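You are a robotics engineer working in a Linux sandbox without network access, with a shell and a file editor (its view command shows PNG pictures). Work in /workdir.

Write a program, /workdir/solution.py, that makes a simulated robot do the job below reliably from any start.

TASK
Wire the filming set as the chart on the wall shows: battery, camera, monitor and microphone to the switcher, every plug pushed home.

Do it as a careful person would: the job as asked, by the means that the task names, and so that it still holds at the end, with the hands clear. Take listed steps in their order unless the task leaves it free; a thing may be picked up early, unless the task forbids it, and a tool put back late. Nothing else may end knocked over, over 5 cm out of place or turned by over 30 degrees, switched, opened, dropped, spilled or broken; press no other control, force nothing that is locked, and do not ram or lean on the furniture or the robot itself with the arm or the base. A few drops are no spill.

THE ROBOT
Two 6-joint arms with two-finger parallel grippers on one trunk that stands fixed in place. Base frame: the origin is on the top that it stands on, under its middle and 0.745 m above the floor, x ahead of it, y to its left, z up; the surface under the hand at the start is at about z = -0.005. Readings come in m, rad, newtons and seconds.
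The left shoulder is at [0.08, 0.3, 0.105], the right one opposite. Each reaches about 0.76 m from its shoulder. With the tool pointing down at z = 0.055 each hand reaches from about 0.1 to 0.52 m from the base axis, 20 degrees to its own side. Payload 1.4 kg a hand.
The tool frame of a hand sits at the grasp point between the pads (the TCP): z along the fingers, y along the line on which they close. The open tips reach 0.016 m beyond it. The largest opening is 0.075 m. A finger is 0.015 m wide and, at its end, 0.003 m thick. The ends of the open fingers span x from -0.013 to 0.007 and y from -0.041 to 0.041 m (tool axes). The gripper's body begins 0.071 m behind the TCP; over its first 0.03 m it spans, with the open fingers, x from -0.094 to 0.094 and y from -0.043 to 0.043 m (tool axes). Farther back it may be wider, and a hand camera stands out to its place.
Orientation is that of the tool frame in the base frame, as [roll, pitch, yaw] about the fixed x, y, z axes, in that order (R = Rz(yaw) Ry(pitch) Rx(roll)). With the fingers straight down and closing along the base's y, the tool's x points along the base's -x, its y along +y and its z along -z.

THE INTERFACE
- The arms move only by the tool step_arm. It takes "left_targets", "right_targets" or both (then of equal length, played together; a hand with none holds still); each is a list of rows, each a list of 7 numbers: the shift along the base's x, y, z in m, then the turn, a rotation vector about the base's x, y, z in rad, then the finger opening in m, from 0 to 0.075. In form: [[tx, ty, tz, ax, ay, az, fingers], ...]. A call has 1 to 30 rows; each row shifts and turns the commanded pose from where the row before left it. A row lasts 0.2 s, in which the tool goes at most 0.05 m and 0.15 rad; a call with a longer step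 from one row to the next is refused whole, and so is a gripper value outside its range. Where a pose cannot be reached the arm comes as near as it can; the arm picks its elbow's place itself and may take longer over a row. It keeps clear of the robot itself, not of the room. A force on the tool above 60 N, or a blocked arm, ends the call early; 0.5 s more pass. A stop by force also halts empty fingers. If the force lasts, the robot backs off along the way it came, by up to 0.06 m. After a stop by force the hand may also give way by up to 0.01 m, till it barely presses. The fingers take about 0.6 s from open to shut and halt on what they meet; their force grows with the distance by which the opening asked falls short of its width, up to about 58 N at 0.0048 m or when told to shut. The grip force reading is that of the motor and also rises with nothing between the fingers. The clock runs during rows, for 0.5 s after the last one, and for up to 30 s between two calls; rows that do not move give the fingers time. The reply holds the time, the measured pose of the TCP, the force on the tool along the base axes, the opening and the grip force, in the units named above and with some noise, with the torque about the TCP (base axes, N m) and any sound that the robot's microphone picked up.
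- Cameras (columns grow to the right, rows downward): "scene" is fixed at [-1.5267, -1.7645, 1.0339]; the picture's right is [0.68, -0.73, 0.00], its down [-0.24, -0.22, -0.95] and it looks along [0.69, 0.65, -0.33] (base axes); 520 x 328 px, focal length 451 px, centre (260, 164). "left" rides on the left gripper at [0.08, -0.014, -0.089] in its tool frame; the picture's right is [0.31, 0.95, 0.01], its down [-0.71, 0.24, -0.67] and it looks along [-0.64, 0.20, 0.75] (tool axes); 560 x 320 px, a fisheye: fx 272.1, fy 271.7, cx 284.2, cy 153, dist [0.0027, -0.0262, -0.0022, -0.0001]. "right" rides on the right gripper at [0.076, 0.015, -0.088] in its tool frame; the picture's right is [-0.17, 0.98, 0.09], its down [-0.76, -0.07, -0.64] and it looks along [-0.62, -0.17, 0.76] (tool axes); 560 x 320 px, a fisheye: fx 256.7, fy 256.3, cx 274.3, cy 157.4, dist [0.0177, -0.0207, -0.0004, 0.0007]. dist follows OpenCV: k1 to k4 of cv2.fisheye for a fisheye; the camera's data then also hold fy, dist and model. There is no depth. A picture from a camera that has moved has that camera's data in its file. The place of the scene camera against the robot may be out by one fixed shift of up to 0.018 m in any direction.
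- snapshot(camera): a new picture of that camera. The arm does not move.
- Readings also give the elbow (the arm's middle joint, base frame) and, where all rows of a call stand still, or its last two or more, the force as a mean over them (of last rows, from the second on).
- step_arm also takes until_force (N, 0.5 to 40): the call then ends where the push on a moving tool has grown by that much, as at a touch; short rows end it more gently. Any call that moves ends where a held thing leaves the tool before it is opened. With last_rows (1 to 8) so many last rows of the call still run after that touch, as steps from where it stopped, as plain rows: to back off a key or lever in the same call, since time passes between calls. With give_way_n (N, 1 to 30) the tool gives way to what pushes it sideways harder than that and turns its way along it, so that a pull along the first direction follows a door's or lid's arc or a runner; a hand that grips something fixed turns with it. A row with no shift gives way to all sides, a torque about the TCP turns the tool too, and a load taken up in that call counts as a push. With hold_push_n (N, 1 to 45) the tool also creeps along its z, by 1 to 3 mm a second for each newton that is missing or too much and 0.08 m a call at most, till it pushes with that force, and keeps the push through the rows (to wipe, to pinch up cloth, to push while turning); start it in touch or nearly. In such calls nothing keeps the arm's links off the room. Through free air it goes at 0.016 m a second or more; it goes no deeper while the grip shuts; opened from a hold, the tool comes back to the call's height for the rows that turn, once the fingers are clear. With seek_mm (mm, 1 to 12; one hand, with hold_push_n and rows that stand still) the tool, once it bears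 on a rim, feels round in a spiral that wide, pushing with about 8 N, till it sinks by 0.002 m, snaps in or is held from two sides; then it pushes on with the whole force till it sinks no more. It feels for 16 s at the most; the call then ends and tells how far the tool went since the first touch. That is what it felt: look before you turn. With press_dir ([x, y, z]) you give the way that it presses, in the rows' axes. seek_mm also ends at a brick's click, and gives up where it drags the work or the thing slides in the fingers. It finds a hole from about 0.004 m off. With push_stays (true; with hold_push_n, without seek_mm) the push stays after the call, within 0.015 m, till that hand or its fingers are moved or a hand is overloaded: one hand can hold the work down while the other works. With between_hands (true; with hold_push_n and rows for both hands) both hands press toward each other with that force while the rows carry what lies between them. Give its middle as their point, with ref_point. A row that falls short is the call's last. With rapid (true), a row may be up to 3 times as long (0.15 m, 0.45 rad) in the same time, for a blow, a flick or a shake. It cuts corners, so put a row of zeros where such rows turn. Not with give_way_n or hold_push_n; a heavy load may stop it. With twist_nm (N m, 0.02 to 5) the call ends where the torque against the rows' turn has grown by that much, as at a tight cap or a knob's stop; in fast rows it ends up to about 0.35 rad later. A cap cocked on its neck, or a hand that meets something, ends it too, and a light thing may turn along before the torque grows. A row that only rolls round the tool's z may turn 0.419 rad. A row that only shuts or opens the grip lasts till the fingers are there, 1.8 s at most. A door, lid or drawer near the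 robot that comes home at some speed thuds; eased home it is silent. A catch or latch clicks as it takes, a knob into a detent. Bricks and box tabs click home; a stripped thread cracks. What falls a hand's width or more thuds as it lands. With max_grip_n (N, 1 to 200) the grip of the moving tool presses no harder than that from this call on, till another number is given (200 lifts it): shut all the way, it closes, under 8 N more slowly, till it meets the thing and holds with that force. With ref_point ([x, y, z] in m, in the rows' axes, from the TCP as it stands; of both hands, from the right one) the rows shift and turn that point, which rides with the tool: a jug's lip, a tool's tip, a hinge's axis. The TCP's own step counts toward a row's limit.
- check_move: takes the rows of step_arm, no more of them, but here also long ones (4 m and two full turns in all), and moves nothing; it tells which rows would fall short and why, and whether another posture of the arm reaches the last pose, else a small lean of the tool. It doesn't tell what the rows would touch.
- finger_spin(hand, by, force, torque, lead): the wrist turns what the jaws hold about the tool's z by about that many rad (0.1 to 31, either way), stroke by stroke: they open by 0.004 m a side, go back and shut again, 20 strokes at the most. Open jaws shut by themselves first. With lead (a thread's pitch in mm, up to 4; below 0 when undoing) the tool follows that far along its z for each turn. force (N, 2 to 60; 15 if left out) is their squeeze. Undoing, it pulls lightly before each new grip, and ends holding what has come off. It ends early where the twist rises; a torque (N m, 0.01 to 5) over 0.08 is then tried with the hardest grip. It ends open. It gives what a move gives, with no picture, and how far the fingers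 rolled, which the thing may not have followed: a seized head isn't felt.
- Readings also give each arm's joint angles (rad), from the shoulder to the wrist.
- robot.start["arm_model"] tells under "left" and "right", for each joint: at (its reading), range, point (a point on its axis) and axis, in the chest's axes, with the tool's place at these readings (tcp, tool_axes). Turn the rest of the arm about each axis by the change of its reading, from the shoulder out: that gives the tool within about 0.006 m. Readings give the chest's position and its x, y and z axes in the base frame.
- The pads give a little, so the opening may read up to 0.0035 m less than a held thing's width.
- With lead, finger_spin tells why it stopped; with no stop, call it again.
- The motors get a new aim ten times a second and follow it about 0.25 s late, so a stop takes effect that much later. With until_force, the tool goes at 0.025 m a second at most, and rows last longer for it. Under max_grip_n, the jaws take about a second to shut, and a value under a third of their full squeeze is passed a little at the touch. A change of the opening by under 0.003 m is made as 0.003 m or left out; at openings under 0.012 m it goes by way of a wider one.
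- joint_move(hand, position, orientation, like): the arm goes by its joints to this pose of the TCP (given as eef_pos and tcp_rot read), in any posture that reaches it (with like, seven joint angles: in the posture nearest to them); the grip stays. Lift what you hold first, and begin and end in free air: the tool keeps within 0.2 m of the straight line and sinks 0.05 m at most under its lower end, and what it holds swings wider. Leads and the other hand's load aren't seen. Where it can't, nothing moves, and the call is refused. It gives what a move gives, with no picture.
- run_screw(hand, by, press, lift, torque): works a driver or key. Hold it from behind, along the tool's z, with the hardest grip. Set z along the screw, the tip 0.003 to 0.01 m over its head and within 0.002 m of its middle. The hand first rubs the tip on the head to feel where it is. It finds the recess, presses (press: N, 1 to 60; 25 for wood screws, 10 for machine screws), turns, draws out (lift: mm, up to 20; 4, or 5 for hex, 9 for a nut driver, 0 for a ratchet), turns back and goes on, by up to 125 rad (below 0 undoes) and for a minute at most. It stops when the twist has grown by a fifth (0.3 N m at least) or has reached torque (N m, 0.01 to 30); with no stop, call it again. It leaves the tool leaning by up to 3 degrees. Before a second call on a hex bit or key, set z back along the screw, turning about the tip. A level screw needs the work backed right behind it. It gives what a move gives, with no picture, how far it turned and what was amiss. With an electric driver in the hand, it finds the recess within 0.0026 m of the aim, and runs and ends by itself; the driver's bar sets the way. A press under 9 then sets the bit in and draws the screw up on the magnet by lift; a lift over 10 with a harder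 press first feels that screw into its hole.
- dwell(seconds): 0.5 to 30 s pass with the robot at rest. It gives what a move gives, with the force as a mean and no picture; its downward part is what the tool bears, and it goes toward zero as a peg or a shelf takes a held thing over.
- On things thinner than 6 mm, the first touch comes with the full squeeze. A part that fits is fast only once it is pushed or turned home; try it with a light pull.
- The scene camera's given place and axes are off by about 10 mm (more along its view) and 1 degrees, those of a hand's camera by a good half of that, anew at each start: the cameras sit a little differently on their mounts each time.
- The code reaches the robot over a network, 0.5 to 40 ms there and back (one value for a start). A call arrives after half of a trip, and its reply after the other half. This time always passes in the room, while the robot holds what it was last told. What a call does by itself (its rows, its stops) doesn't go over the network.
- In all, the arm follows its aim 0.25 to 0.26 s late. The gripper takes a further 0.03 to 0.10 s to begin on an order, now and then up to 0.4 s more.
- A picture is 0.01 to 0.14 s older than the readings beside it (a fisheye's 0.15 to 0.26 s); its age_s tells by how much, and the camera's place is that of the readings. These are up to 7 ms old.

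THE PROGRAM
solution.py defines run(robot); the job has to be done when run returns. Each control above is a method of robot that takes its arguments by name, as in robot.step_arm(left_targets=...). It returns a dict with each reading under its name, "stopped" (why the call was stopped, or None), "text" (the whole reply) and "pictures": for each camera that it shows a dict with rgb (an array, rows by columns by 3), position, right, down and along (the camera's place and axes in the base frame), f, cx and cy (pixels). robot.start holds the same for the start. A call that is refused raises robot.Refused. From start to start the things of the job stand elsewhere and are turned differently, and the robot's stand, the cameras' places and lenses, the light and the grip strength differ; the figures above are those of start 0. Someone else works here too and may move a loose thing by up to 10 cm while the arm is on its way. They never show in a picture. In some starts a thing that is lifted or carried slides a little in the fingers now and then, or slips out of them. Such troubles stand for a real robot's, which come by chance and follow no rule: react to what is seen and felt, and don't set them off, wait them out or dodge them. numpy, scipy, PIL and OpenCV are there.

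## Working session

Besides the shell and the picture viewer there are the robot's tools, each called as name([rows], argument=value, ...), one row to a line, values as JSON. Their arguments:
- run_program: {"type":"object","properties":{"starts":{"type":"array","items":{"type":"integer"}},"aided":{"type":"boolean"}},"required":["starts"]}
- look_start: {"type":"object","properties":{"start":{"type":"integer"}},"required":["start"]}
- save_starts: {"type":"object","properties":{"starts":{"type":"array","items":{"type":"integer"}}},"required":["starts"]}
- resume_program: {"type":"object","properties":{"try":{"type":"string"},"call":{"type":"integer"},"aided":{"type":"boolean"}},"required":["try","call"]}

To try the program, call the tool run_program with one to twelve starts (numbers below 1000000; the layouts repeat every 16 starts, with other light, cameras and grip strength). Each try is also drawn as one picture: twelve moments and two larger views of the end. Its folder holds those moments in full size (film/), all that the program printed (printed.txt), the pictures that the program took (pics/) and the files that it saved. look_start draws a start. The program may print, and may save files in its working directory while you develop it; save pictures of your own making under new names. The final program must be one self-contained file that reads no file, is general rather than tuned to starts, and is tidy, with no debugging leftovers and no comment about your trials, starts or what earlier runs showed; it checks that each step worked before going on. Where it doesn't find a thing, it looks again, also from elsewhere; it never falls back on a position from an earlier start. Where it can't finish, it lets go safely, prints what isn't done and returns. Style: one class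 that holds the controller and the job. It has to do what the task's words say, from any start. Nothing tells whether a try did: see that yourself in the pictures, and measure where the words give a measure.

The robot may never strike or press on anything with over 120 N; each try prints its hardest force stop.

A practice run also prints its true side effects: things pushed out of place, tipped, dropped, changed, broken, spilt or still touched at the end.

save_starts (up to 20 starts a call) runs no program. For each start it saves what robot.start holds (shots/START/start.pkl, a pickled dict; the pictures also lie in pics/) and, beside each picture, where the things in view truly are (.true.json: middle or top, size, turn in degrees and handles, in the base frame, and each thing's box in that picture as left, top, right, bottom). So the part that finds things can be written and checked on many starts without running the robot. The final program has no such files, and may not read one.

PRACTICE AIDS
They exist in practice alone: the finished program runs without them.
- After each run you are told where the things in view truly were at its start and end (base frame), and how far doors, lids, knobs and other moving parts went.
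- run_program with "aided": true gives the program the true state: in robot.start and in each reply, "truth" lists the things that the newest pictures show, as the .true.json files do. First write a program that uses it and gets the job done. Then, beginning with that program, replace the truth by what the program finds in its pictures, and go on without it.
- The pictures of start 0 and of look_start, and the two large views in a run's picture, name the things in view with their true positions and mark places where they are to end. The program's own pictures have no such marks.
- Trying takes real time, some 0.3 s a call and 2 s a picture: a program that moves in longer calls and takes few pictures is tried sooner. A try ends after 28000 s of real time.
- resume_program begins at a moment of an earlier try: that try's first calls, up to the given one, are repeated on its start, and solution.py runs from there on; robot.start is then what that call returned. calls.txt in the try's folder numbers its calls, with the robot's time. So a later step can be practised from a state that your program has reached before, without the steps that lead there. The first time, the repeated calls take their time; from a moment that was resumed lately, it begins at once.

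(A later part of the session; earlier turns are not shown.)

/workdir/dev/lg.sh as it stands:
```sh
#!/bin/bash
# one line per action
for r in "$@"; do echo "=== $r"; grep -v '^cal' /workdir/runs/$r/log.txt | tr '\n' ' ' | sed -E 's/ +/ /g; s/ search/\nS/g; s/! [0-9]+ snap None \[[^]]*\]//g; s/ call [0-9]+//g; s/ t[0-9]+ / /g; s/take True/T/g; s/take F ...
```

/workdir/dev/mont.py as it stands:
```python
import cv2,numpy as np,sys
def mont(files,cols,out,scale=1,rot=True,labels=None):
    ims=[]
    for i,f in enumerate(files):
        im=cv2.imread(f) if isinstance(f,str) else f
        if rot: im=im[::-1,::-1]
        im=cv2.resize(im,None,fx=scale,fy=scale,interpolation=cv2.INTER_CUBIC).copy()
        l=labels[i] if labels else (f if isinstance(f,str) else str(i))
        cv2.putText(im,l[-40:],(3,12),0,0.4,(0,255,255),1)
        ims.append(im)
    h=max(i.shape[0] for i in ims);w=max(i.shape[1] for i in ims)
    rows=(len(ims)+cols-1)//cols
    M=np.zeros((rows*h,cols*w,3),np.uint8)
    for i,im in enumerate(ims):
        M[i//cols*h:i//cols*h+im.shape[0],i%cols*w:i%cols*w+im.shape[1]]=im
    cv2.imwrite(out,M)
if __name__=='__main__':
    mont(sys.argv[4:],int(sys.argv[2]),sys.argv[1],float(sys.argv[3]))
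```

run_program(starts=[29,30,41,43,34,37,45,46], aided=true)

```text
start 29: the program ran to its end; ended at 1965 s after 1049 calls; force stops 0; side effects: none; picture: runs/033_start29/film.png
truly, at the start (base frame, m): yellow lead middle [0.204, -0.177, -0.005]; yellow plug middle [0.255, -0.403, -0.001], turned -163.0 degrees; red lead middle [0.216, -0.046, -0.004]; red plug middle [0.237, 0.175, -0.002], turned 0.0 degrees; red plug middle [0.182, -0.266, -0.002], turned 170.0 degrees; white lead middle [0.305, -0.017, -0.005]; white plug middle [0.353, 0.2, -0.001], turned -8.0 degrees; white plug middle [0.245, -0.23, -0.001], turned 166.0 degrees; blue lead middle [0.341, 0.068, -0.004]; blue plug middle [0.347, 0.285, -0.002], turned -32.0 degrees; blue plug middle [0.327, -0.151, -0.002], turned 160.0 degrees; battery middle [0.522, 0.318, 0.07], turned -130.0 degrees; monitor middle [0.431, -0.277, 0.095], turned -97.0 degrees; camera middle [0.502, 0.159, 0.069], turned -99.0 degrees; microphone middle [0.377, -0.451, 0.103], turned -158.0 degrees; small fountain tier middle [0.34, 0.455, 0.007], turned -157.0 degrees
truly, at the end (base frame, m): yellow lead middle [0.315, -0.128, 0.035]; yellow plug middle [0.352, -0.347, 0.036], turned -137.0 degrees; red lead middle [0.28, -0.101, 0.044]; red plug middle [0.356, -0.261, 0.036], turned -103.0 degrees; white lead middle [0.294, 0.08, 0.024]; white plug middle [0.283, 0.131, 0.007], turned -95.0 degrees; white plug middle [0.423, 0.132, 0.036], turned -117.0 degrees; blue lead middle [0.338, 0.254, 0.021]; blue plug middle [0.383, 0.326, 0.035], turned -132.0 degrees; small fountain tier middle [0.34, 0.455, 0.007], turned -157.0 degrees; microphone middle [0.401, -0.398, 0.103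], turned -136.0 degrees; camera middle [0.441, 0.267, 0.069], turned -137.0 degrees; monitor middle [0.437, -0.276, 0.095], turned -100.0 degrees; battery middle [0.519, 0.319, 0.07], turned -137.0 degrees; large fountain tier middle [0.366, 0.651, 0.011], turned -53.0 degrees
Not done: the battery is not wired to the switcher.

start 30: the program ran to its end; ended at 967 s after 537 calls; force stops 0; side effects: none; picture: runs/033_start30/film.png
truly, at the start (base frame, m): yellow lead middle [0.18, -0.106, 0.0]; yellow plug middle [0.08, 0.096, 0.004], turned 14.0 degrees; yellow plug middle [0.298, -0.301, 0.004], turned -162.0 degrees; red lead middle [0.243, 0.118, 0.0]; red plug middle [0.181, 0.329, 0.004], turned 17.0 degrees; red plug middle [0.323, -0.089, 0.004], turned -159.0 degrees; white lead middle [0.36, -0.057, 0.002]; white plug middle [0.276, 0.147, 0.004], turned 21.0 degrees; white plug middle [0.427, -0.267, 0.004], turned -166.0 degrees; blue lead middle [0.319, 0.105, 0.0]; blue plug middle [0.275, 0.322, 0.004], turned 11.0 degrees; blue plug middle [0.35, -0.114, 0.004], turned -176.0 degrees; camera middle [0.437, 0.281, 0.073], turned -75.0 degrees; battery middle [0.391, 0.4, 0.074], turned -79.0 degrees; monitor middle [0.522, -0.153, 0.097], turned -80.0 degrees; microphone middle [0.531, -0.324, 0.105], turned -48.0 degrees
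truly, at the end (base frame, m): yellow lead middle [0.367, -0.179, 0.027]; yellow plug middle [0.43, -0.006, 0.04], turned -80.0 degrees; yellow plug middle [0.484, -0.321, 0.04], turned -81.0 degrees; red lead middle [0.322, -0.071, 0.016]; red plug middle [0.412, 0.034, 0.039], turned -81.0 degrees; red plug middle [0.446, -0.165, 0.039], turned -84.0 degrees; white lead middle [0.275, 0.267, 0.019]; white plug middle [0.347, 0.404, 0.04], turned -84.0 degrees; white plug middle [0.39, 0.16, 0.04], turned -82.0 degrees; blue lead middle [0.284, 0.152, 0.015]; blue plug middle [0.371, 0.27, 0.039], turned -79.0 degrees; blue plug middle [0.405, 0.075, 0.039], turned -79.0 degrees; small fountain tier middle [0.309, 0.525, 0.012], turned -42.0 degrees; battery middle [0.426, 0.417, 0.074], turned -80.0 degrees; large fountain tier middle [0.209, 0.625, 0.016], turned -99.0 degrees; camera middle [0.45, 0.284, 0.073], turned -80.0 degrees

start 41: the program ran to its end; ended at 1920 s after 966 calls; force stops 0; side effects: none; picture: runs/033_start41/film.png
truly, at the start (base frame, m): yellow lead middle [0.14, -0.156, -0.005]; yellow plug middle [0.145, -0.381, -0.001], turned 168.0 degrees; red lead middle [0.24, 0.115, -0.005]; red plug middle [0.269, 0.329, -0.001], turned -9.0 degrees; red plug middle [0.192, -0.084, -0.001], turned 126.0 degrees; white lead middle [0.263, -0.01, -0.005]; white plug middle [0.299, 0.207, -0.001], turned -11.0 degrees; white plug middle [0.251, -0.232, -0.001], turned 179.0 degrees; blue lead middle [0.319, -0.016, -0.005]; blue plug middle [0.403, 0.188, -0.001], turned -29.0 degrees; blue plug middle [0.273, -0.233, -0.001], turned 171.0 degrees; battery middle [0.512, 0.287, 0.071], turned -65.0 degrees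; monitor middle [0.392, -0.303, 0.095], turned -105.0 degrees; small fountain tier middle [0.448, 0.389, 0.008], turned -82.0 degrees; microphone middle [0.299, -0.421, 0.104], turned -157.0 degrees; camera middle [0.481, 0.125, 0.07], turned -100.0 degrees
truly, at the end (base frame, m): yellow lead middle [0.25, 0.169, -0.001]; yellow plug middle [0.128, 0.337, -0.001], turned 49.0 degrees; red lead middle [0.096, -0.127, 0.016]; white lead middle [0.285, 0.18, 0.016]; white plug middle [0.454, 0.25, 0.036], turned -104.0 degrees; blue lead middle [0.238, 0.096, 0.002]; microphone middle [0.327, -0.435, 0.104], turned -97.0 degrees; monitor middle [0.393, -0.303, 0.095], turned -105.0 degrees; small fountain tier middle [0.448, 0.389, 0.008], turned -82.0 degrees; switcher middle [0.35, -0.086, 0.034], turned -98.0 degrees; large fountain tier middle [0.459, 0.529, 0.011], turned -130.0 degrees; battery middle [0.535, 0.229, 0.071], turned -105.0 degrees
Not done: the monitor is not wired to the switcher.
Not done: the microphone is not wired to the switcher.

start 43: the program ran to its end; ended at 882 s after 505 calls; force stops 0; side effects: none; picture: runs/033_start43/film.png
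truly, at the start (base frame, m): yellow lead middle [0.228, 0.039, -0.003]; yellow plug middle [0.203, 0.241, 0.001], turned 45.0 degrees; yellow plug middle [0.122, -0.156, 0.001], turned 148.0 degrees; red lead middle [0.339, 0.058, -0.003]; red plug middle [0.299, 0.274, 0.0], turned 23.0 degrees; red plug middle [0.344, -0.163, 0.0], turned -179.0 degrees; white lead middle [0.246, -0.04, -0.003]; white plug middle [0.314, 0.171, 0.001], turned -15.0 degrees; white plug middle [0.182, -0.252, 0.001], turned 159.0 degrees; blue lead middle [0.316, -0.103, -0.001]; blue plug middle [0.383, 0.101, 0.0], turned -16.0 degrees; blue plug middle [0.297, -0.314, 0.0], turned -160.0 degrees; battery middle [0.511, 0.313, 0.069], turned -96.0 degrees; microphone middle [0.375, -0.408, 0.099], turned -85.0 degrees; monitor middle [0.447, -0.264, 0.092], turned -99.0 degrees; camera middle [0.489, 0.159, 0.068], turned -90.0 degrees
truly, at the end (base frame, m): yellow lead middle [0.294, -0.236, 0.025]; yellow plug middle [0.408, -0.095, 0.036], turned -99.0 degrees; yellow plug middle [0.362, -0.408, 0.036], turned -99.0 degrees; red lead middle [0.323, 0.082, 0.012]; red plug middle [0.437, 0.176, 0.034], turned -96.0 degrees; red plug middle [0.41, -0.013, 0.036], turned -94.0 degrees; white lead middle [0.33, 0.204, 0.014]; white plug middle [0.433, 0.32, 0.035], turned -94.0 degrees; white plug middle [0.423, 0.07, 0.035], turned -99.0 degrees; blue lead middle [0.292, -0.116, 0.015]; blue plug middle [0.405, -0.053, 0.035], turned -99.0 degrees; blue plug middle [0.369, -0.252, 0.035], turned -99.0 degrees; small fountain tier middle [0.38, 0.491, 0.009], turned -149.0 degrees; microphone middle [0.429, -0.418, 0.099], turned -99.0 degrees; monitor middle [0.446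, -0.264, 0.092], turned -98.0 degrees; battery middle [0.511, 0.313, 0.069], turned -96.0 degrees

start 34: the program ran to its end; ended at 1294 s after 677 calls; force stops 0; side effects: none; picture: runs/033_start34/film.png
truly, at the start (base frame, m): yellow lead middle [0.177, -0.106, 0.001]; yellow plug middle [0.155, 0.122, 0.005], turned 15.0 degrees; yellow plug middle [0.163, -0.336, 0.005], turned 178.0 degrees; red lead middle [0.192, 0.092, 0.001]; red plug middle [0.164, 0.305, 0.004], turned 11.0 degrees; red plug middle [0.231, -0.12, 0.004], turned -152.0 degrees; white lead middle [0.354, 0.065, 0.002]; white plug middle [0.244, 0.247, 0.005], turned 53.0 degrees; white plug middle [0.391, -0.149, 0.005], turned -178.0 degrees; blue lead middle [0.329, 0.066, 0.001]; blue plug middle [0.298, 0.279, 0.004], turned 23.0 degrees; blue plug middle [0.297, -0.147, 0.004], turned 171.0 degrees; battery middle [0.438, 0.36, 0.071], turned -106.0 degrees; monitor middle [0.475, -0.222, 0.094], turned -90.0 degrees; camera middle [0.454, 0.21, 0.07], turned -83.0 degrees; microphone middle [0.422, -0.374, 0.102], turned -97.0 degrees
truly, at the end (base frame, m): yellow lead middle [0.323, -0.21, 0.025]; yellow plug middle [0.413, -0.055, 0.039], turned -89.0 degrees; yellow plug middle [0.414, -0.371, 0.039], turned -91.0 degrees; red lead middle [0.297, 0.1, 0.019]; red plug middle [0.403, 0.215, 0.039], turned -87.0 degrees; red plug middle [0.404, 0.027, 0.039], turned -89.0 degrees; white lead middle [0.299, 0.219, 0.016]; white plug middle [0.401, 0.324, 0.038], turned -89.0 degrees; white plug middle [0.404, 0.108, 0.038], turned -90.0 degrees; blue lead middle [0.301, -0.107, 0.015]; blue plug middle [0.404, -0.014, 0.038], turned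 -89.0 degrees; blue plug middle [0.405, -0.222, 0.038], turned -89.0 degrees; small fountain tier middle [0.318, 0.437, 0.013], turned -57.0 degrees; battery middle [0.479, 0.324, 0.071], turned -90.0 degrees; large fountain tier middle [0.258, 0.67, 0.016], turned -128.0 degrees; microphone middle [0.482, -0.371, 0.102], turned -90.0 degrees

start 37: the program ran to its end; ended at 1241 s after 651 calls; force stops 5, the hardest at 74 N; side effects: gear switcher was pushed out of place; picture: runs/033_start37/film.png
truly, at the start (base frame, m): yellow lead middle [0.214, 0.097, -0.007]; yellow plug middle [0.2, 0.325, -0.003], turned -3.0 degrees; yellow plug middle [0.268, -0.128, -0.003], turned -164.0 degrees; red lead middle [0.266, 0.202, -0.007]; red plug middle [0.249, 0.414, -0.004], turned -35.0 degrees; red plug middle [0.279, -0.018, -0.004], turned -177.0 degrees; white lead middle [0.322, 0.049, -0.007]; white plug middle [0.308, 0.269, -0.003], turned 5.0 degrees; white plug middle [0.341, -0.171, -0.003], turned -173.0 degrees; blue lead middle [0.343, 0.132, -0.006]; blue plug middle [0.305, 0.345, -0.004], turned -10.0 degrees; blue plug middle [0.404, -0.08, -0.004], turned -172.0 degrees; microphone middle [0.513, -0.226, 0.096], turned -111.0 degrees; switcher middle [0.497, 0.153, 0.03], turned -83.0 degrees; camera middle [0.449, 0.358, 0.064], turned -90.0 degrees; monitor middle [0.523, -0.07, 0.088], turned -83.0 degrees
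truly, at the end (base frame, m): yellow lead middle [0.213, 0.097, -0.007]; yellow plug middle [0.193, 0.326, -0.003], turned 1.0 degrees; yellow plug middle [0.263, -0.129, -0.003], turned -165.0 degrees; red lead middle [0.256, -0.012, 0.025]; red plug middle [0.219, 0.105, 0.033], turned -115.0 degrees; red plug middle [0.448, -0.077, 0.032], turned -87.0 degrees; white lead middle [0.261, 0.376, 0.006]; white plug middle [0.384, 0.488, 0.031], turned -84.0 degrees; white plug middle [0.279, 0.218, 0.03], turned -123.0 degrees; blue lead middle [0.234, 0.276, 0.009]; blue plug middle [0.399, 0.349, 0.031], turned -87.0 degrees; blue plug middle [0.24, 0.142, 0.033], turned -117.0 degrees; camera middle [0.478, 0.356, 0.064], turned -84.0 degrees; battery middle [0.462, 0.496, 0.065], turned -83.0 degrees; switcher middle [0.299, 0.086, 0.031], turned -119.0 degrees; microphone middle [0.515, -0.219, 0.096], turned -83.0 degrees
Not done: the battery is not wired to the switcher.
Not done: the microphone is not wired to the switcher.

start 45: the program ran to its end; ended at 1670 s after 797 calls; force stops 0; side effects: none; picture: runs/033_start45/film.png
truly, at the start (base frame, m): yellow lead middle [0.204, -0.177, -0.005]; yellow plug middle [0.138, 0.047, -0.001], turned 19.0 degrees; yellow plug middle [0.253, -0.404, -0.001], turned -165.0 degrees; red lead middle [0.217, -0.046, -0.004]; red plug middle [0.237, 0.175, -0.002], turned 1.0 degrees; red plug middle [0.182, -0.266, -0.002], turned 169.0 degrees; white lead middle [0.307, -0.02, -0.005]; white plug middle [0.339, 0.199, -0.001], turned 4.0 degrees; white plug middle [0.246, -0.232, -0.001], turned 165.0 degrees; blue lead middle [0.343, 0.064, -0.004]; blue plug middle [0.348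, 0.277, -0.002], turned -38.0 degrees; blue plug middle [0.322, -0.15, -0.002], turned 151.0 degrees; battery middle [0.522, 0.318, 0.07], turned -130.0 degrees; monitor middle [0.431, -0.277, 0.095], turned -97.0 degrees; camera middle [0.502, 0.159, 0.069], turned -99.0 degrees; microphone middle [0.377, -0.451, 0.103], turned -158.0 degrees
truly, at the end (base frame, m): yellow lead middle [0.288, -0.247, 0.02]; yellow plug middle [0.394, -0.094, 0.035], turned -100.0 degrees; yellow plug middle [0.338, -0.426, 0.036], turned -97.0 degrees; red lead middle [0.324, -0.003, 0.019]; red plug middle [0.286, 0.117, 0.003], turned -63.0 degrees; red plug middle [0.269, 0.096, 0.001], turned 35.0 degrees; white lead middle [0.342, 0.149, 0.018]; white plug middle [0.448, 0.281, 0.035], turned 84.0 degrees; white plug middle [0.413, 0.079, 0.036], turned -97.0 degrees; blue lead middle [0.315, 0.123, 0.013]; blue plug middle [0.429, 0.172, 0.036], turned -101.0 degrees; blue plug middle [0.399, -0.006, 0.034], turned -100.0 degrees; small fountain tier middle [0.34, 0.455, 0.007], turned -157.0 degrees; microphone middle [0.41, -0.434, 0.103], turned -97.0 degrees; monitor middle [0.431, -0.277, 0.095], turned -97.0 degrees; large fountain tier middle [0.366, 0.651, 0.011], turned -53.0 degrees
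Not done: the monitor is not wired to the switcher.

start 46: the program ran to its end; ended at 833 s after 482 calls; force stops 0; side effects: none; picture: runs/033_start46/film.png
truly, at the start (base frame, m): yellow lead middle [0.181, -0.107, 0.0]; yellow plug middle [0.077, 0.096, 0.004], turned 18.0 degrees; yellow plug middle [0.303, -0.303, 0.004], turned -156.0 degrees; red lead middle [0.241, 0.12, 0.0]; red plug middle [0.178, 0.331, 0.004], turned 19.0 degrees; red plug middle [0.323, -0.086, 0.004], turned -157.0 degrees; white lead middle [0.36, -0.057, 0.002]; white plug middle [0.276, 0.147, 0.004], turned 21.0 degrees; white plug middle [0.427, -0.267, 0.004], turned -167.0 degrees; blue lead middle [0.319, 0.105, 0.0]; blue plug middle [0.275, 0.322, 0.004], turned 12.0 degrees; blue plug middle [0.352, -0.114, 0.004], turned -174.0 degrees; camera middle [0.437, 0.281, 0.073], turned -75.0 degrees; battery middle [0.391, 0.4, 0.074], turned -79.0 degrees; monitor middle [0.522, -0.153, 0.097], turned -80.0 degrees; microphone middle [0.531, -0.324, 0.105], turned -48.0 degrees
truly, at the end (base frame, m): yellow lead middle [0.358, -0.168, 0.025]; yellow plug middle [0.429, -0.005, 0.04], turned -80.0 degrees; yellow plug middle [0.479, -0.306, 0.04], turned -83.0 degrees; red lead middle [0.324, -0.076, 0.016]; red plug middle [0.412, 0.035, 0.039], turned -79.0 degrees; red plug middle [0.447, -0.166, 0.04], turned -80.0 degrees; white lead middle [0.27, 0.269, 0.024]; white plug middle [0.342, 0.412, 0.04], turned 92.0 degrees; white plug middle [0.39, 0.16, 0.04], turned 100.0 degrees; blue lead middle [0.285, 0.15, 0.017]; blue plug middle [0.37, 0.273, 0.039], turned -78.0 degrees; blue plug middle [0.404, 0.076, 0.039], turned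 -77.0 degrees; battery middle [0.422, 0.415, 0.074], turned -88.0 degrees; camera middle [0.449, 0.288, 0.073], turned -80.0 degrees; medium fountain tier middle [0.344, 0.655, 0.014], turned -116.0 degrees; microphone middle [0.549, -0.297, 0.105], turned -83.0 degrees
```

```bash
cd /workdir; cat dev/lg2.sh; dev/lg2.sh 033_start37 | cut -c1-260 | tail -48
```

```text
#!/bin/bash
# shorter still
/workdir/dev/lg.sh "$@" | sed -E 's/ sight1\[[^]]*\]//g; s/ #[0-9]+ q0\.[5-9][0-9](\[[^]]*\]<[^>]*>)?//g; s/T \[[^]]*\] shut(\[[^]]*\]) <[^>]*>\[[0-9]+\]/T\1/; s/push [^ ]+ [^ ]+ [^ ]+ [^ ]+ SNAP ([0-9]+)\[[^F]*F\[[^]]*\]/SNAP\1/; s/\.\. //; s/ +/ /g; s/; the commanded pose is now the( measured)?//g'
=== 033_start37

S #24 DO STAND battery [-118 310]<81> [-137 353]<0> shut[11.3] ~ battery [414 509 88] [445 494 7]
S #27 DO STAND microphone [-146 -340]<-29> [-141 -359]<0> shut[32.9] ~ microphone [513 -226 -21] [515 -219 7]
S #32 left blue [305 347] <79> <0 43> camera c4.8 T[18.6] SNAP16 SEATED ~ camera [449 358 0] [478 356 7]
S #36 b[372 14]<-52>0.99 left blue [372 14] <-52> <0 37> IN 2 c0.6 T[18.6] SNAP16 SEATED
S #40 left red [280 -23] <-75> <0 37> monitor c9.4 T[18.6] SNAP14 SEATED
S #44 r[231 239]<53>0.99 right red [212 204] <77> <0 32> cord4 lay [218 164]<117> c4.2 T[2.3] -
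S #48 r[219 227]<62>R0.92 right red [219 227] <62> <0 37> OUT c4.0 T[18.6] SNAP24 SEATED
S #55 left white [308 277] <96> <0 3> lay [260 380]<73> c10.1 T[12.0] -
S #58 left white [265 390] <82> <0 43> battery c7.2 T[11.7] SNAP20 SEATED
S #62 w[294 127]<-67>0.99 left white [294 127] <-67> <0 37> 12 V c0.7 ~ battery [445 494 7] [462 496 7] T[11.5] ! 354 stopped in row 5 left hand: the arm was blocked [push, push, press, press] ! 355 stopped in row 11 left hand: the arm was blocked [push, push,
S #69 w[292 256]<-29>1.00 left white [292 256] <-29> <0 37> 12 V c3.1 F -
S #72 w[292 259]<-29>1.00 left white [292 259] <-29> <0 32> lay [260 200]<-94> c5.9 F -
S #84 w[296 181]<-29>1.03 left white [296 181] <-29> <0 32> lay [260 200]<-94> c5.5 ! 406 stopped in row 3 left hand: the force on the tool passed its limit at 60 N the readings [take, settle, settle, shift] NO SETTLE #87 left [278 225 7] [-14 4 24] take F -
S #88 w[295 255]<-28>1.00 left white [295 255] <-28> <0 37> 12 V c3.1 F -
S #91 w[295 256]<-27>1.01 left white [260 274] <-27> <0 3> cord4 lay [263 240]<-94> c7.4 NO SETTLE #93 left [239 253 7] [-7 1 -0] take F -
S #94 w[297 257]<-36>0.97 left white [297 257] <-36> <0 37> 12 V c2.6 ! 432 stopped in row 5 left hand: the force on the tool passed its limit at 66 N the readings [take, hover, travel, travel] NO TRAVEL #96 left [271 209 50] [288 230 44] <-15 -17 135 42 -9 23
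S #106 w[302 178]<-30>1.03 left white [302 178] <-30> <0 32> lay [260 200]<-94> c5.6 ! 461 stopped in row 4 left hand: the force on the tool passed its limit at 68 N the readings [take, settle, settle, shift] NO SETTLE #109 left [307 219 7] [-44 2 14] take F -
S #110 w[299 252]<-29>1.00 left white [299 252] <-29> <0 32> haul [215 441]<112> c12.1 F -
S #113 w[300 255]<-29>0.99 left white [300 255] <-29> <0 37> 12 V c2.8 F -
S #117 left white [247 280] <-15> <0 3> cord6 lay [264 260]<-94> c7.6 NO SETTLE #119 left [252 246 7] [-6 -2 -0] take F -
S #129 left white [260 211] <-38> <0 3> cord6 haul [177 401]<112> c12.8 NO SETTLE #131 left [252 245 7] [-11 13 0] take F - ~ switcher [291 97 -28] [297 88 -28]
S #132 right yellow [263 -123] <-72> <-180 3> lay [350 -260]<-62> c14.0 F [0.2 -0.6 13.4] -
S #137 left yellow [264 -124] <-72> <0 32> lay [350 -200]<-29> c14.2 F [-2.5 3.5 25.7] -
S #139 left white [297 244] <-28> <0 37> 12 V c3.0 ! 556 stopped in row 2 left hand: the force on the tool passed its limit at 74 N the readings [take, settle, settle, shift] NO SETTLE #142 left [286 218 7] [-3 -12 46] take F -
S #152 left white [304 171] <-27> <0 32> lay [260 200]<-94> c5.7 NO SETTLE #154 left [280 216 7] [-5 2 -3] take F -
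S #155 left white [304 242] <-23> <0 32> haul [220 430]<112> c11.9 F -
S #158 left white [248 266] <-12> <0 3> cord6 lay [264 260]<-94> c7.2 F [-3.1 -1.6 15.5] -
S #161 left white [303 244] <-29> <0 37> 12 V c2.6 ! 615 stopped in row 2 left hand: the force on the tool passed its limit at 73 N the readings [take, settle, settle, shift] NO SETTLE #163 left [300 209 7] [-17 1 44] take F -
S #173 left white [243 217] <-33> <0 3> cord8 haul [178 360]<112> c12.8 F [-4.6 0.3 16.6] - END seated 5 calls 651 pics 175 t 1241 real 1839 
```

```bash
cd /workdir && cat dev/lg.sh; grep -n "" runs/033_start37/printed.txt | sed -n '/search #62/,/search #69/p' | cut -c1-900; cat dev/show.py | head -30; cat dev/off.py
```

```text
#!/bin/bash
# one line per action
for r in "$@"; do echo "=== $r"; grep -v '^cal' /workdir/runs/$r/log.txt | tr '\n' ' ' | sed -E 's/ +/ /g; s/ search/\nS/g; s/! [0-9]+ snap None \[[^]]*\]//g; s/ call [0-9]+//g; s/ t[0-9]+ / /g; s/take True/T/g; s/take False/F/g; s/ None//g; s/==> //g; s/[(]'"'"'switcher'"'"', //g; s/, '"'"'(VIDEO|SOUND|12 V)'"'"'[)]//g; s/['"'"'()]//g; s/ way//g; s/ cost / c/g' | sed -E 's/^(S #[0-9]+) ([wrby]\[[^D]*){3,}DO/\1 .. DO/; s/DO #[0-9]+ //'; echo; done
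import sys,pickle,numpy as np; sys.path.insert(0,'/workdir/dev')
from mont import mont
import glob
run=sys.argv[1]; idx=list(eval(sys.argv[2])); sc=float(sys.argv[3]); cols=int(sys.argv[4]); crop=eval(sys.argv[5]) if len(sys.argv)>5 else (0,320,0,560)
L=[pickle.load(open(f'/workdir/runs/{run}/s{i:03d}.pkl','rb')) for i in idx]
mont([(255*(r['pic']['rgb'][crop[0]:crop[1],crop[2]:crop[3],::-1]/255.)**0.75).astype(np.uint8) for r in L],cols,'/workdir/view/a.png',sc,labels=[f"{i} {r['hand'][0]} {r['tag']}" for i,r in zip(idx,L)])
import sys,glob,pickle,time
exec(''.join(open(f).read() for f in sorted(glob.glob('/workdir/src/[a-y]_*.py'))))
np.set_printoptions(precision=2,suppress=True,linewidth=200); d=np.radians
def load(run):
    L=[pickle.load(open(f,'rb')) for f in sorted(glob.glob(f'/workdir/runs/{run}/s[0-9]*.pkl'))]; n=int(run.split('start')[1])
    import os
    class Rb:
        start=pickle.load(open(f'/workdir/runs/{run}/start.pkl' if os.path.exists(f'/workdir/runs/{run}/start.pkl') else f'/workdir/shots/{n}/start.pkl','rb'))
        def snapshot(s,camera): return {'pictures':{camera:s.pic}}
    w=Wirer(Rb()); V=[]; w.true={}
    for r in L:
        w.robot.pic=r['pic']; w.reading=r['o']; v=w.look(r['hand']); v.rec=r; v.tag=r['tag']; V.append(v)
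        for t in r['truth'] or []:
            if t['name'] in GEAR and t['name'] not in w.true:
                a=d(t['yaw']+90); k=max(t['size'])/{'switcher':.254,'battery':.148,'camera':.146,'monitor':.194,'microphone':.21}[t['name']]; w.tk=k if t['name']=='switcher' else getattr(w,'tk',k); w.tz=t['foot_top_z'][0]
                c=np.array(t['centre'])-ahead(a)*t['size'][1]/2; w.true[t['name']]=np.r_[c[:2],w.tz+.041*k,a]
    return w,V

def at(run,i):
    """the Wirer and the view as they were at picture i of a run"""
    r=pickle.load(open(f'/workdir/runs/{run}/s{i:03d}.pkl','rb'))
    class Rb:
        start=pickle.load(open(f'/workdir/runs/{run}/start.pkl','rb'))
        def snapshot(s,camera): return {'pictures':{camera:r['pic']}}
    w=Wirer(Rb()); w.__dict__.update(r['state']); w.reading=r['o']; v=w.look(r['hand']); v.rec=r; return w,v
def moves(run,a,b):
    w,_=at(run,len(glob.glob(f'/workdir/runs/{run}/s[0-9]*.pkl'))-1); M=pickle.load(open(f'/workdir/runs/{run}/moves.pkl','rb'))
    for k,o in M:
        if a<=o['t']<=b:
            h='left' if 'left_targets' in k else 'right'; w.reading=o; p,R=w.pose(h); q=w.joints(h)
            print('%.0f'%o['t'],h[0],len(k[h+'_targets']),np.round(p*1e3,1),np.round(np.degrees(q)),'cl %.0f'%(1e3*w.clearance(h,q,o[h+'_opening'])),np.round(o[h+'_wrist_force']),'op %.1f'%(o[h+'_opening']*1e3),str(o['stopped'] or '')[:60])
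def survey_views(run,n=24,last=24):
    w,_=at(run,last); V=[at(run,i)[1] for i in range(n)]; return w,V
```

```bash
cd /workdir && sed -n '/search #62/,/search #69/p' runs/033_start37/log.txt | cut -c1-1200; python dev/show.py 033_start37 "[63,64,65,66,67,68]" 0.9 3
```

```text
 search #62 w[294 127]<-67>0.99
DO call 327 #62 t579 left white [294 127] <-67> way <0 37>  ('switcher', '12 V') cost 0.7
      ~ battery [445 494 7] [462 496 7]
  take True [-0.9 -0.4 2.2] shut[11.5] <0 37>[31]
    ! 354 None stopped in row 5 (left hand): the arm was blocked; the commanded pose is now the measured  ['push', 'push', 'press', 'press']
    ! 355 None stopped in row 11 (left hand): the arm was blocked; the commanded pose is now the measured ['push', 'push', 'press', 'press']
    #63 q0.65 sight1[-0.4 -0.4 0.7] #64 q0.66[-4.2 0.6 0.9]<-0 1> push [-0.4 0.2 -0.0]<0 0>  26[7.4 2.0 -3.3][8.4 1.3 1.2]<-1 5>F[-4 -1 6]
    after  sight1[-13.0 -0.2 -0.2] [6.0 0.2 -2.2] true [6.5 0.5 1.6]<-2 6>
      ~ switcher [497 153 7] [478 158 14]
    after  sight1[2.3 -0.5 -0.8] [-3.4 0.5 -0.8] true [6.8 0.1 1.3]<-5 3>
      ~ switcher [478 158 14] [436 164 14]
    #67 q0.65
    ! 363 None stopped in row 14 (left hand): the held thing left the tool; the commanded pose is now the ['carry_out', 'lay_down', 'travel', 'travel']
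    NO TRAVEL #68 left [335 245 56] [263 182 19] <-18 -27 150 29 -25 39> at [265 197 72] lay_down
  ==> -
      ~ switcher [436 164 14] [291 97 -28]
 search #69 w[292 256]<-29>1.00
```

View /workdir/view/a.png

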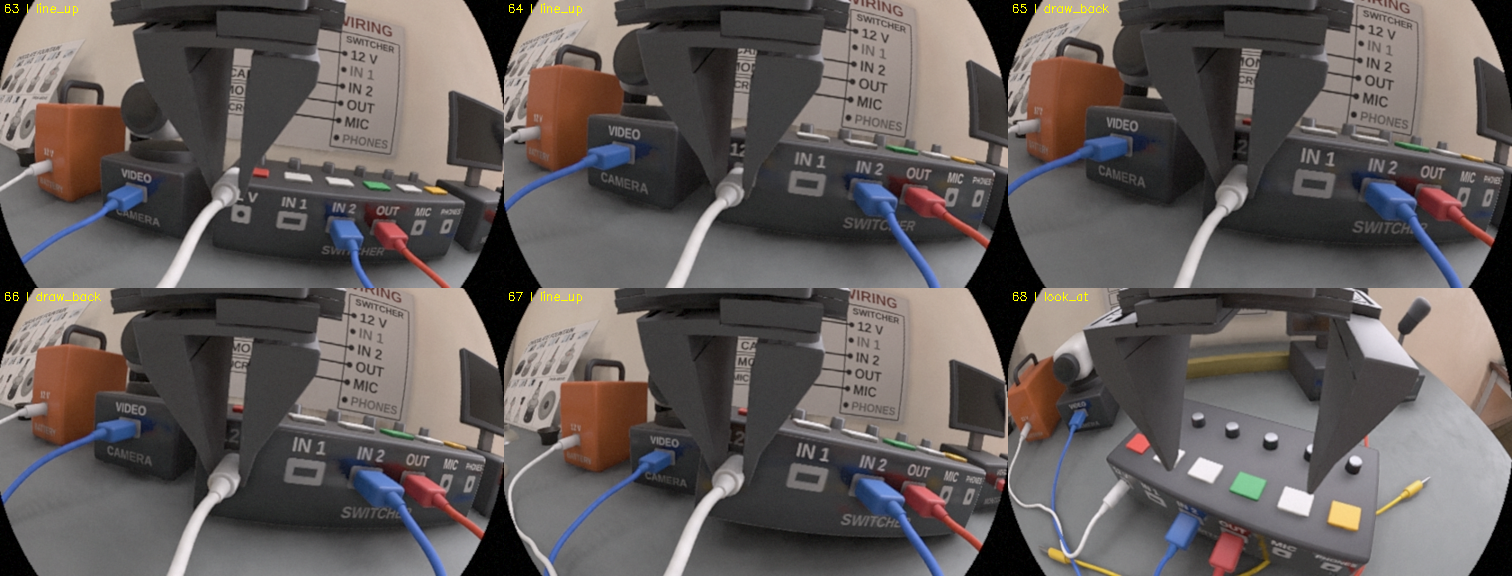

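```bash
cd /workdir && for r in runs/02[2-9]_* runs/03*; do grep -H -A3 ' push ' $r/log.txt | grep -v SNAP | grep -E ' push |after' | sed -E 's/runs\///; s/\/log.txt[:-]//; s/ +#[0-9]+ q[0-9.]+ sight1\[[^]]*\]//; s/ +/ /g' | cut -c1-170; done; cat runs/02[2-9]_*/log.txt runs/03*/log.txt | grep -c SNAP
```

```text
022_start15 sight1[-0.2 1.2 0.9] #65 q0.61[2.3 -0.1 -0.0]<0 -3> push [-3.0 0.9 0.7]<1 1> 28[-2.8 -1.0 -3.5][-5.1 1.8 -5.1]<1 -3>F[1 0 0]
022_start15 after sight1[8.7 0.4 0.0] [-15.7 -0.4 -0.3] true [-16.0 -0.8 0.3]<0 0>
022_start2 #60 q0.64[-3.3 -0.6 1.0]<0 1> push [-5.3 -1.1 -0.7]<0 1> 10[36.6 2.7 0.3][4.3 0.4 0.9]<8 0>F[-9 2 2]
022_start2 after sight1[-13.5 0.5 0.5] [6.5 -0.5 0.2] true [3.2 0.9 1.3]<2 1>
022_start2 push [3.2 0.9 1.3]<2 1> 24[22.4 -4.9 0.7][4.2 0.8 1.4]<9 -1>F[-24 5 6]
022_start3 #50 q0.40[4.6 0.1 1.2]<-0 -3> push [-40.4 -23.6 12.6]<-92 10> 
022_start3 after sight1[15.4 0.1 -0.5] [-22.4 -0.1 0.5] true [-58.8 -22.8 12.6]<-92 10>
022_start3 #149 q0.40[0.8 -0.0 1.1]<-0 -1> push [-57.0 18.8 21.6]<134 27> 32[14.0 -1.0 -3.9][-46.3 7.5 16.3]<141 21>F[-1 -0 -0]
022_start3 after sight1[-8.5 4.6 0.6] [1.5 -4.6 -2.9] true [-53.9 8.1 19.5]<137 24>
022_start3 push [-53.9 8.1 19.5]<137 24> 14[18.0 -0.8 1.8][-28.5 18.2 23.5]<99 24>F[-15 1 0]
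022_start8 #147 q0.50[0.5 1.0 0.3]<-1 -4> push [-22.1 2.0 8.8]<3 8> 32[14.6 5.2 -6.1][-5.6 4.1 2.9]<3 6>F[0 -0 0]
022_start8 after sight1[-12.5 -2.5 1.1] [5.5 2.5 -2.6] true [-15.0 3.9 10.2]<6 9>
022_start8 push [-15.0 3.9 10.2]<6 9> 32[8.8 5.6 -5.9][-5.5 6.5 2.9]<4 6>F[0 0 0]
027_start13 #63 q0.67[-1.9 -0.5 1.4]<0 1> push [-19.0 -14.2 38.6]<-20 1> 16[113.3 9.4 64.8][63.8 -14.3 76.5]<-15 7>F[-6 2 4]
027_start13 after sight0[0.0 0.0 0.0] [-7.0 -0.0 102.5] true [35.6 -25.9 101.9]<-33 3>
027_start3 sight1[0.5 0.9 -0.3] #35 q0.60[-5.9 0.2 -1.8]<-1 29> push [-2.2 -0.3 -2.1]<-1 -1> 24[2.5 4.9 6.3][-1.1 1.1 2.6]<-1 -4>F[-2 1 0]
027_start3 after sight1[6.2 -1.1 -1.3] [-13.2 1.1 5.7] true [-10.1 0.6 1.9]<-1 -1>
027_start5 #47 q0.45[-3.7 0.6 -5.4]<-1 -0> push [-0.3 1.6 2.2]<3 5> 28[-5.7 10.7 -6.0][-5.7 8.6 -4.3]<0 4>F[-0 -0 -0]
027_start5 after sight1[12.1 -5.6 -0.1] [-19.1 5.6 -3.1] true [-15.8 9.9 1.0]<2 7>
027_start5 #50 q0.45[-3.3 0.6 -5.1]<-1 5> push [-0.5 2.7 1.9]<2 2> 28[-10.4 10.6 -4.3][-10.3 9.9 -5.9]<3 -2>F[0 -1 2]
027_start5 after sight1[9.7 -5.8 -0.0] [-16.7 5.8 -0.7] true [-12.5 8.6 -0.1]<4 2>
027_start5 #53 q0.52[-2.3 0.8 -4.8]<-1 12> push [0.1 2.8 -3.3]<1 -3> 28[-8.9 7.3 -1.0][-6.4 8.1 -8.1]<0 -7>F[0 -0 1]
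027_start5 after sight1[9.9 -6.6 0.2] [-16.9 6.6 -1.5] true [-14.4 8.5 -4.2]<1 -5>
027_start5 #56 q0.48[-3.3 0.5 -4.9]<-1 10> push [0.2 3.7 -0.5]<1 -1> 28[-11.0 7.3 -1.5][-8.2 9.9 -6.1]<-1 -7>F[-0 0 -1]
027_start5 after sight1[10.0 -6.8 0.1] [-17.0 6.8 -0.7] true [-13.3 9.4 -2.8]<1 -4>
027_start5 #59 q0.47[-3.2 0.4 -5.1]<-1 10> push [-0.2 0.8 -1.9]<1 -2> 28[-7.4 7.4 -2.0][-4.6 5.5 -5.2]<-1 -5>F[1 0 -0]
027_start5 after sight1[10.0 -4.4 -0.0] [-17.0 4.4 -0.6] true [-13.5 7.0 -2.9]<0 -2>
027_start5 push [8.5 0.6 1.3]<0 1> 28[-1.7 -1.3 1.3][8.4 -0.4 0.4]<0 -1>F[-3 2 7]
027_start5 push [7.9 -0.2 1.0]<0 0> 36[39.6 7.6 0.4][7.2 -0.1 0.7]<2 -3>F[-4 -1 6]
027_start6 sight1[0.2 -1.2 0.4] #48 q0.75[3.1 0.7 0.5]<0 4> push [-7.0 0.3 0.2]<0 -1> 28[28.0 -2.0 1.9][4.4 -0.5 0.4]<-8 -5>F[-22 -1 3]
027_start6 after sight1[-12.9 0.1 0.1] [5.9 -0.1 0.9] true [5.1 -1.0 1.3]<-3 -3>
027_start6 after sight1[-7.0 -0.3 0.6] [6.0 0.3 0.7] true [4.0 0.2 0.8]<2 -4>
027_start6 push [4.0 0.2 0.8]<2 -4> 24[37.4 -5.9 4.3][3.6 -1.6 5.5]<-6 -7>F[-17 -4 -0]
027_start8 #94 q0.65[0.1 0.6 2.6]<-0 -1> push [-5.4 -1.7 -2.8]<0 0> 36[-1.5 9.1 -5.4][-5.8 7.4 -11.0]<0 -5>F[-1 1 -0]
027_start8 after sight1[5.5 -6.8 0.0] [-12.5 6.8 -2.4] true [-12.8 7.3 -5.7]<1 -2>
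030_start22 #50 q0.66[2.3 0.7 0.1]<-0 1> push [-3.3 0.4 -0.3]<1 0> 28[10.7 4.7 0.0][-5.5 1.7 -1.1]<0 -4>F[1 -1 0]
030_start22 after sight1[8.2 -2.1 -0.9] [-15.2 2.1 3.6] true [-14.5 2.2 3.2]<1 -1>
030_start22 #53 q0.65[2.3 1.0 -0.0]<-0 1> push [-4.1 -1.2 3.2]<0 1> 28[-7.0 4.2 -2.5][-6.5 1.1 -3.1]<-1 -4>F[1 -0 0]
030_start22 after sight1[9.2 -1.7 -0.2] [-16.2 1.7 2.5] true [-15.6 2.6 2.7]<0 0>
030_start25 #97 q0.69[3.7 -0.4 0.8]<0 0> push [-5.9 1.6 1.4]<1 -1> 40[-1.5 -7.1 -2.0][-3.1 -5.4 -4.3]<2 -7>F[0 -1 -0]
030_start25 after sight1[2.2 5.4 0.4] [-9.2 -5.4 -1.8] true [-10.5 -5.3 -1.0]<0 -4>
030_start25 #154 q0.67[2.9 -0.3 1.5]<0 2> push [1.0 13.6 62.7]<5 3> 4[84.4 3.1 67.2][63.8 10.5 82.9]<8 8>F[-6 1 9]
030_start25 after sight0[0.0 0.0 0.0] [-7.0 0.0 128.8] true [30.8 21.7 129.6]<14 9>
030_start25 #161 q0.70[0.8 -0.1 0.7]<-0 1> push [0.8 13.9 54.4]<4 1> 6[87.7 5.8 66.2][63.3 13.8 80.3]<10 7>F[-6 1 6]
030_start25 after sight0[0.0 0.0 0.0] [-7.0 0.0 115.7] true [29.0 26.8 117.0]<13 5>
030_start25 #177 q0.65[4.2 0.1 1.2]<-0 1> push [3.6 8.1 55.4]<3 1> 4[88.5 6.2 65.3][65.0 13.9 80.3]<9 7>F[-6 0 9]
030_start25 after sight0[0.0 0.0 0.0] [-7.0 -0.0 121.3] true [38.8 21.5 122.6]<11 6>
030_start25 #205 q0.70[1.5 -0.2 1.6]<0 1> push [-5.3 11.4 54.1]<4 2> 12[81.6 -2.0 54.0][55.0 -1.3 60.1]<1 2>F[-14 -0 9]
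030_start25 after sight1[-32.7 -8.6 -2.2] [25.7 8.6 101.3] true [23.9 7.9 100.1]<4 2>
030_start25 after sight1[21.5 -5.0 0.5] [-2.8 5.0 93.7] true [-2.4 5.9 93.8]<1 0>
030_start25 #209 q0.70[1.4 -0.2 1.6]<-0 1> push [-9.1 1.7 46.1]<-2 -1> 10[79.1 -1.2 53.9][56.0 -1.1 60.1]<1 2>F[-10 -0 6]
030_start25 after sight1[-26.0 -1.5 -1.6] [19.0 1.5 100.1] true [19.5 2.4 99.4]<0 1>
030_start25 after sight1[17.2 -1.3 0.6] [-5.2 1.3 92.2] true [-5.1 0.8 91.5]<-3 -2>
030_start25 #213 q0.69[1.6 -0.2 1.7]<0 1> push [-6.8 0.1 40.1]<-2 -1> 12[86.2 -0.0 52.6][54.5 0.8 56.4]<5 1>F[-11 1 8]
030_start25 after sight1[-32.8 2.5 -1.1] [25.8 -2.5 90.4] true [23.1 -1.5 89.8]<4 0>
030_start25 after sight1[20.9 0.1 -0.3] [-2.1 -0.1 87.0] true [-2.8 -2.0 85.5]<2 -2>
030_start25 #217 q0.69[2.0 -0.3 1.9]<0 0> push [-10.6 -1.1 41.8]<0 -3> 8[74.9 -20.1 49.0][52.9 -0.1 51.8]<21 0>F[-4 1 1]
030_start25 after sight1[-18.6 16.9 -1.4] [11.6 -16.9 87.3] true [14.8 -12.4 86.8]<21 -3>
030_start25 after sight1[21.0 7.7 -2.0] [-16.4 -7.7 84.8] true [-11.5 -14.6 81.6]<19 -5>
030_start25 #221 q0.71[2.0 -0.3 1.8]<0 0> push [-8.7 -3.5 16.5]<5 -2> 40[8.3 -8.4 22.4][-5.5 -5.3 22.5]<15 -2>F[1 -0 0]
030_start25 after sight1[27.1 6.2 -0.3] [-34.1 -6.2 30.0] true [-34.0 -11.3 30.1]<19 2>
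030_start28 #94 q0.71[0.8 0.5 -0.1]<-0 2> push [-2.6 -0.4 0.9]<0 0> 28[44.0 -5.7 0.7][6.8 -0.5 1.0]<-3 -2>F[-2 -0 3]
030_start28 after sight1[-14.2 0.0 0.3] [7.2 -0.0 -0.2] true [6.0 -1.2 1.4]<-1 -1>
032_start18 #98 q0.61[0.1 0.5 -1.2]<-0 16> push [-5.5 -2.9 -0.3]<1 -3> 32[-6.2 8.4 1.2][-8.8 4.6 -2.9]<0 -9>F[-0 -0 1]
032_start18 after sight1[3.9 -3.7 0.1] [-10.9 3.7 -0.1] true [-11.6 3.1 -0.2]<1 -5>
032_start18 #101 q0.63[-1.4 0.4 -1.0]<-0 15> push [-3.5 -1.4 1.1]<0 -2> 28[-5.7 7.5 0.7][-6.6 3.8 -0.6]<-2 -6>F[0 -0 -1]
032_start18 after sight1[5.8 -3.1 0.3] [-12.8 3.1 1.3] true [-12.5 2.2 0.7]<-1 -3>
032_start20 #54 q0.67[0.6 -0.0 0.3]<0 0> push [-3.8 3.7 -0.3]<-1 1> 28[32.6 0.4 -4.5][-8.0 -0.0 2.8]<0 13>F[0 -1 -0]
032_start20 after sight1[7.9 -1.9 -0.7] [-14.9 1.9 2.2] true [-16.9 2.9 11.1]<1 16>
032_start29 #55 q0.74[1.4 -0.5 2.1]<0 2> push [-8.2 -0.0 0.3]<0 -1> 28[42.5 0.5 -0.1][22.2 0.2 0.3]<0 -1>F[-2 -1 2]
032_start29 after sight1[-36.7 0.0 -0.1] [29.7 -0.0 0.5] true [22.2 0.2 0.3]<0 -1>
032_start29 push [20.3 -0.1 1.3]<0 -1> 28[53.2 2.5 0.3][21.2 0.1 1.7]<0 -2>F[-1 -1 -2]
032_start30 sight1[0.0 1.8 -0.1] #59 q0.67[-0.7 -0.7 -0.3]<0 2> push [-2.3 0.7 -0.8]<0 -2> 28[-3.4 -1.5 -1.4][-6.3 2.3 -4.2]<2 -5>F[1 0 0]
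032_start30 after sight1[9.8 -0.4 0.3] [-16.8 0.4 1.6] true [-15.6 0.4 1.2]<1 -2>
033_start29 #98 q0.62[4.5 -0.6 1.9]<0 3> push [-7.9 1.3 0.6]<0 -1> 38[-0.8 -19.0 -14.2][-4.1 -16.2 -17.6]<0 -8>F[-0 -1 0]
033_start29 after sight1[1.1 15.9 -0.1] [-8.1 -15.9 -12.6] true [-9.0 -16.5 -11.8]<-1 -4>
033_start30 #71 q0.63[1.6 -0.6 0.6]<1 3> push [-5.7 1.7 1.4]<-1 -2> 30[-4.3 -8.6 -5.6][-6.3 -5.9 -8.3]<0 -6>F[1 0 0]
033_start30 after sight1[4.2 6.4 0.4] [-11.2 -6.4 -4.1] true [-12.1 -5.7 -4.0]<-2 -3>
033_start37 #64 q0.66[-4.2 0.6 0.9]<-0 1> push [-0.4 0.2 -0.0]<0 0> 26[7.4 2.0 -3.3][8.4 1.3 1.2]<-1 5>F[-4 -1 6]
033_start37 after sight1[-13.0 -0.2 -0.2] [6.0 0.2 -2.2] true [6.5 0.5 1.6]<-2 6>
033_start37 after sight1[2.3 -0.5 -0.8] [-3.4 0.5 -0.8] true [6.8 0.1 1.3]<-5 3>
033_start41 sight1[0.3 1.0 0.4] #186 q0.52[2.0 -0.4 1.6]<1 1> push [-61.0 2.9 0.4]<179 -3> 26[-4.4 -7.5 -8.2][-61.0 -4.8 -8.5]<-180 -5>F[-0 -1 1]
033_start41 after sight1[7.3 1.8 -0.2] [-14.3 -1.8 -2.1] true [-69.4 -0.4 0.3]<179 -1>
307
```

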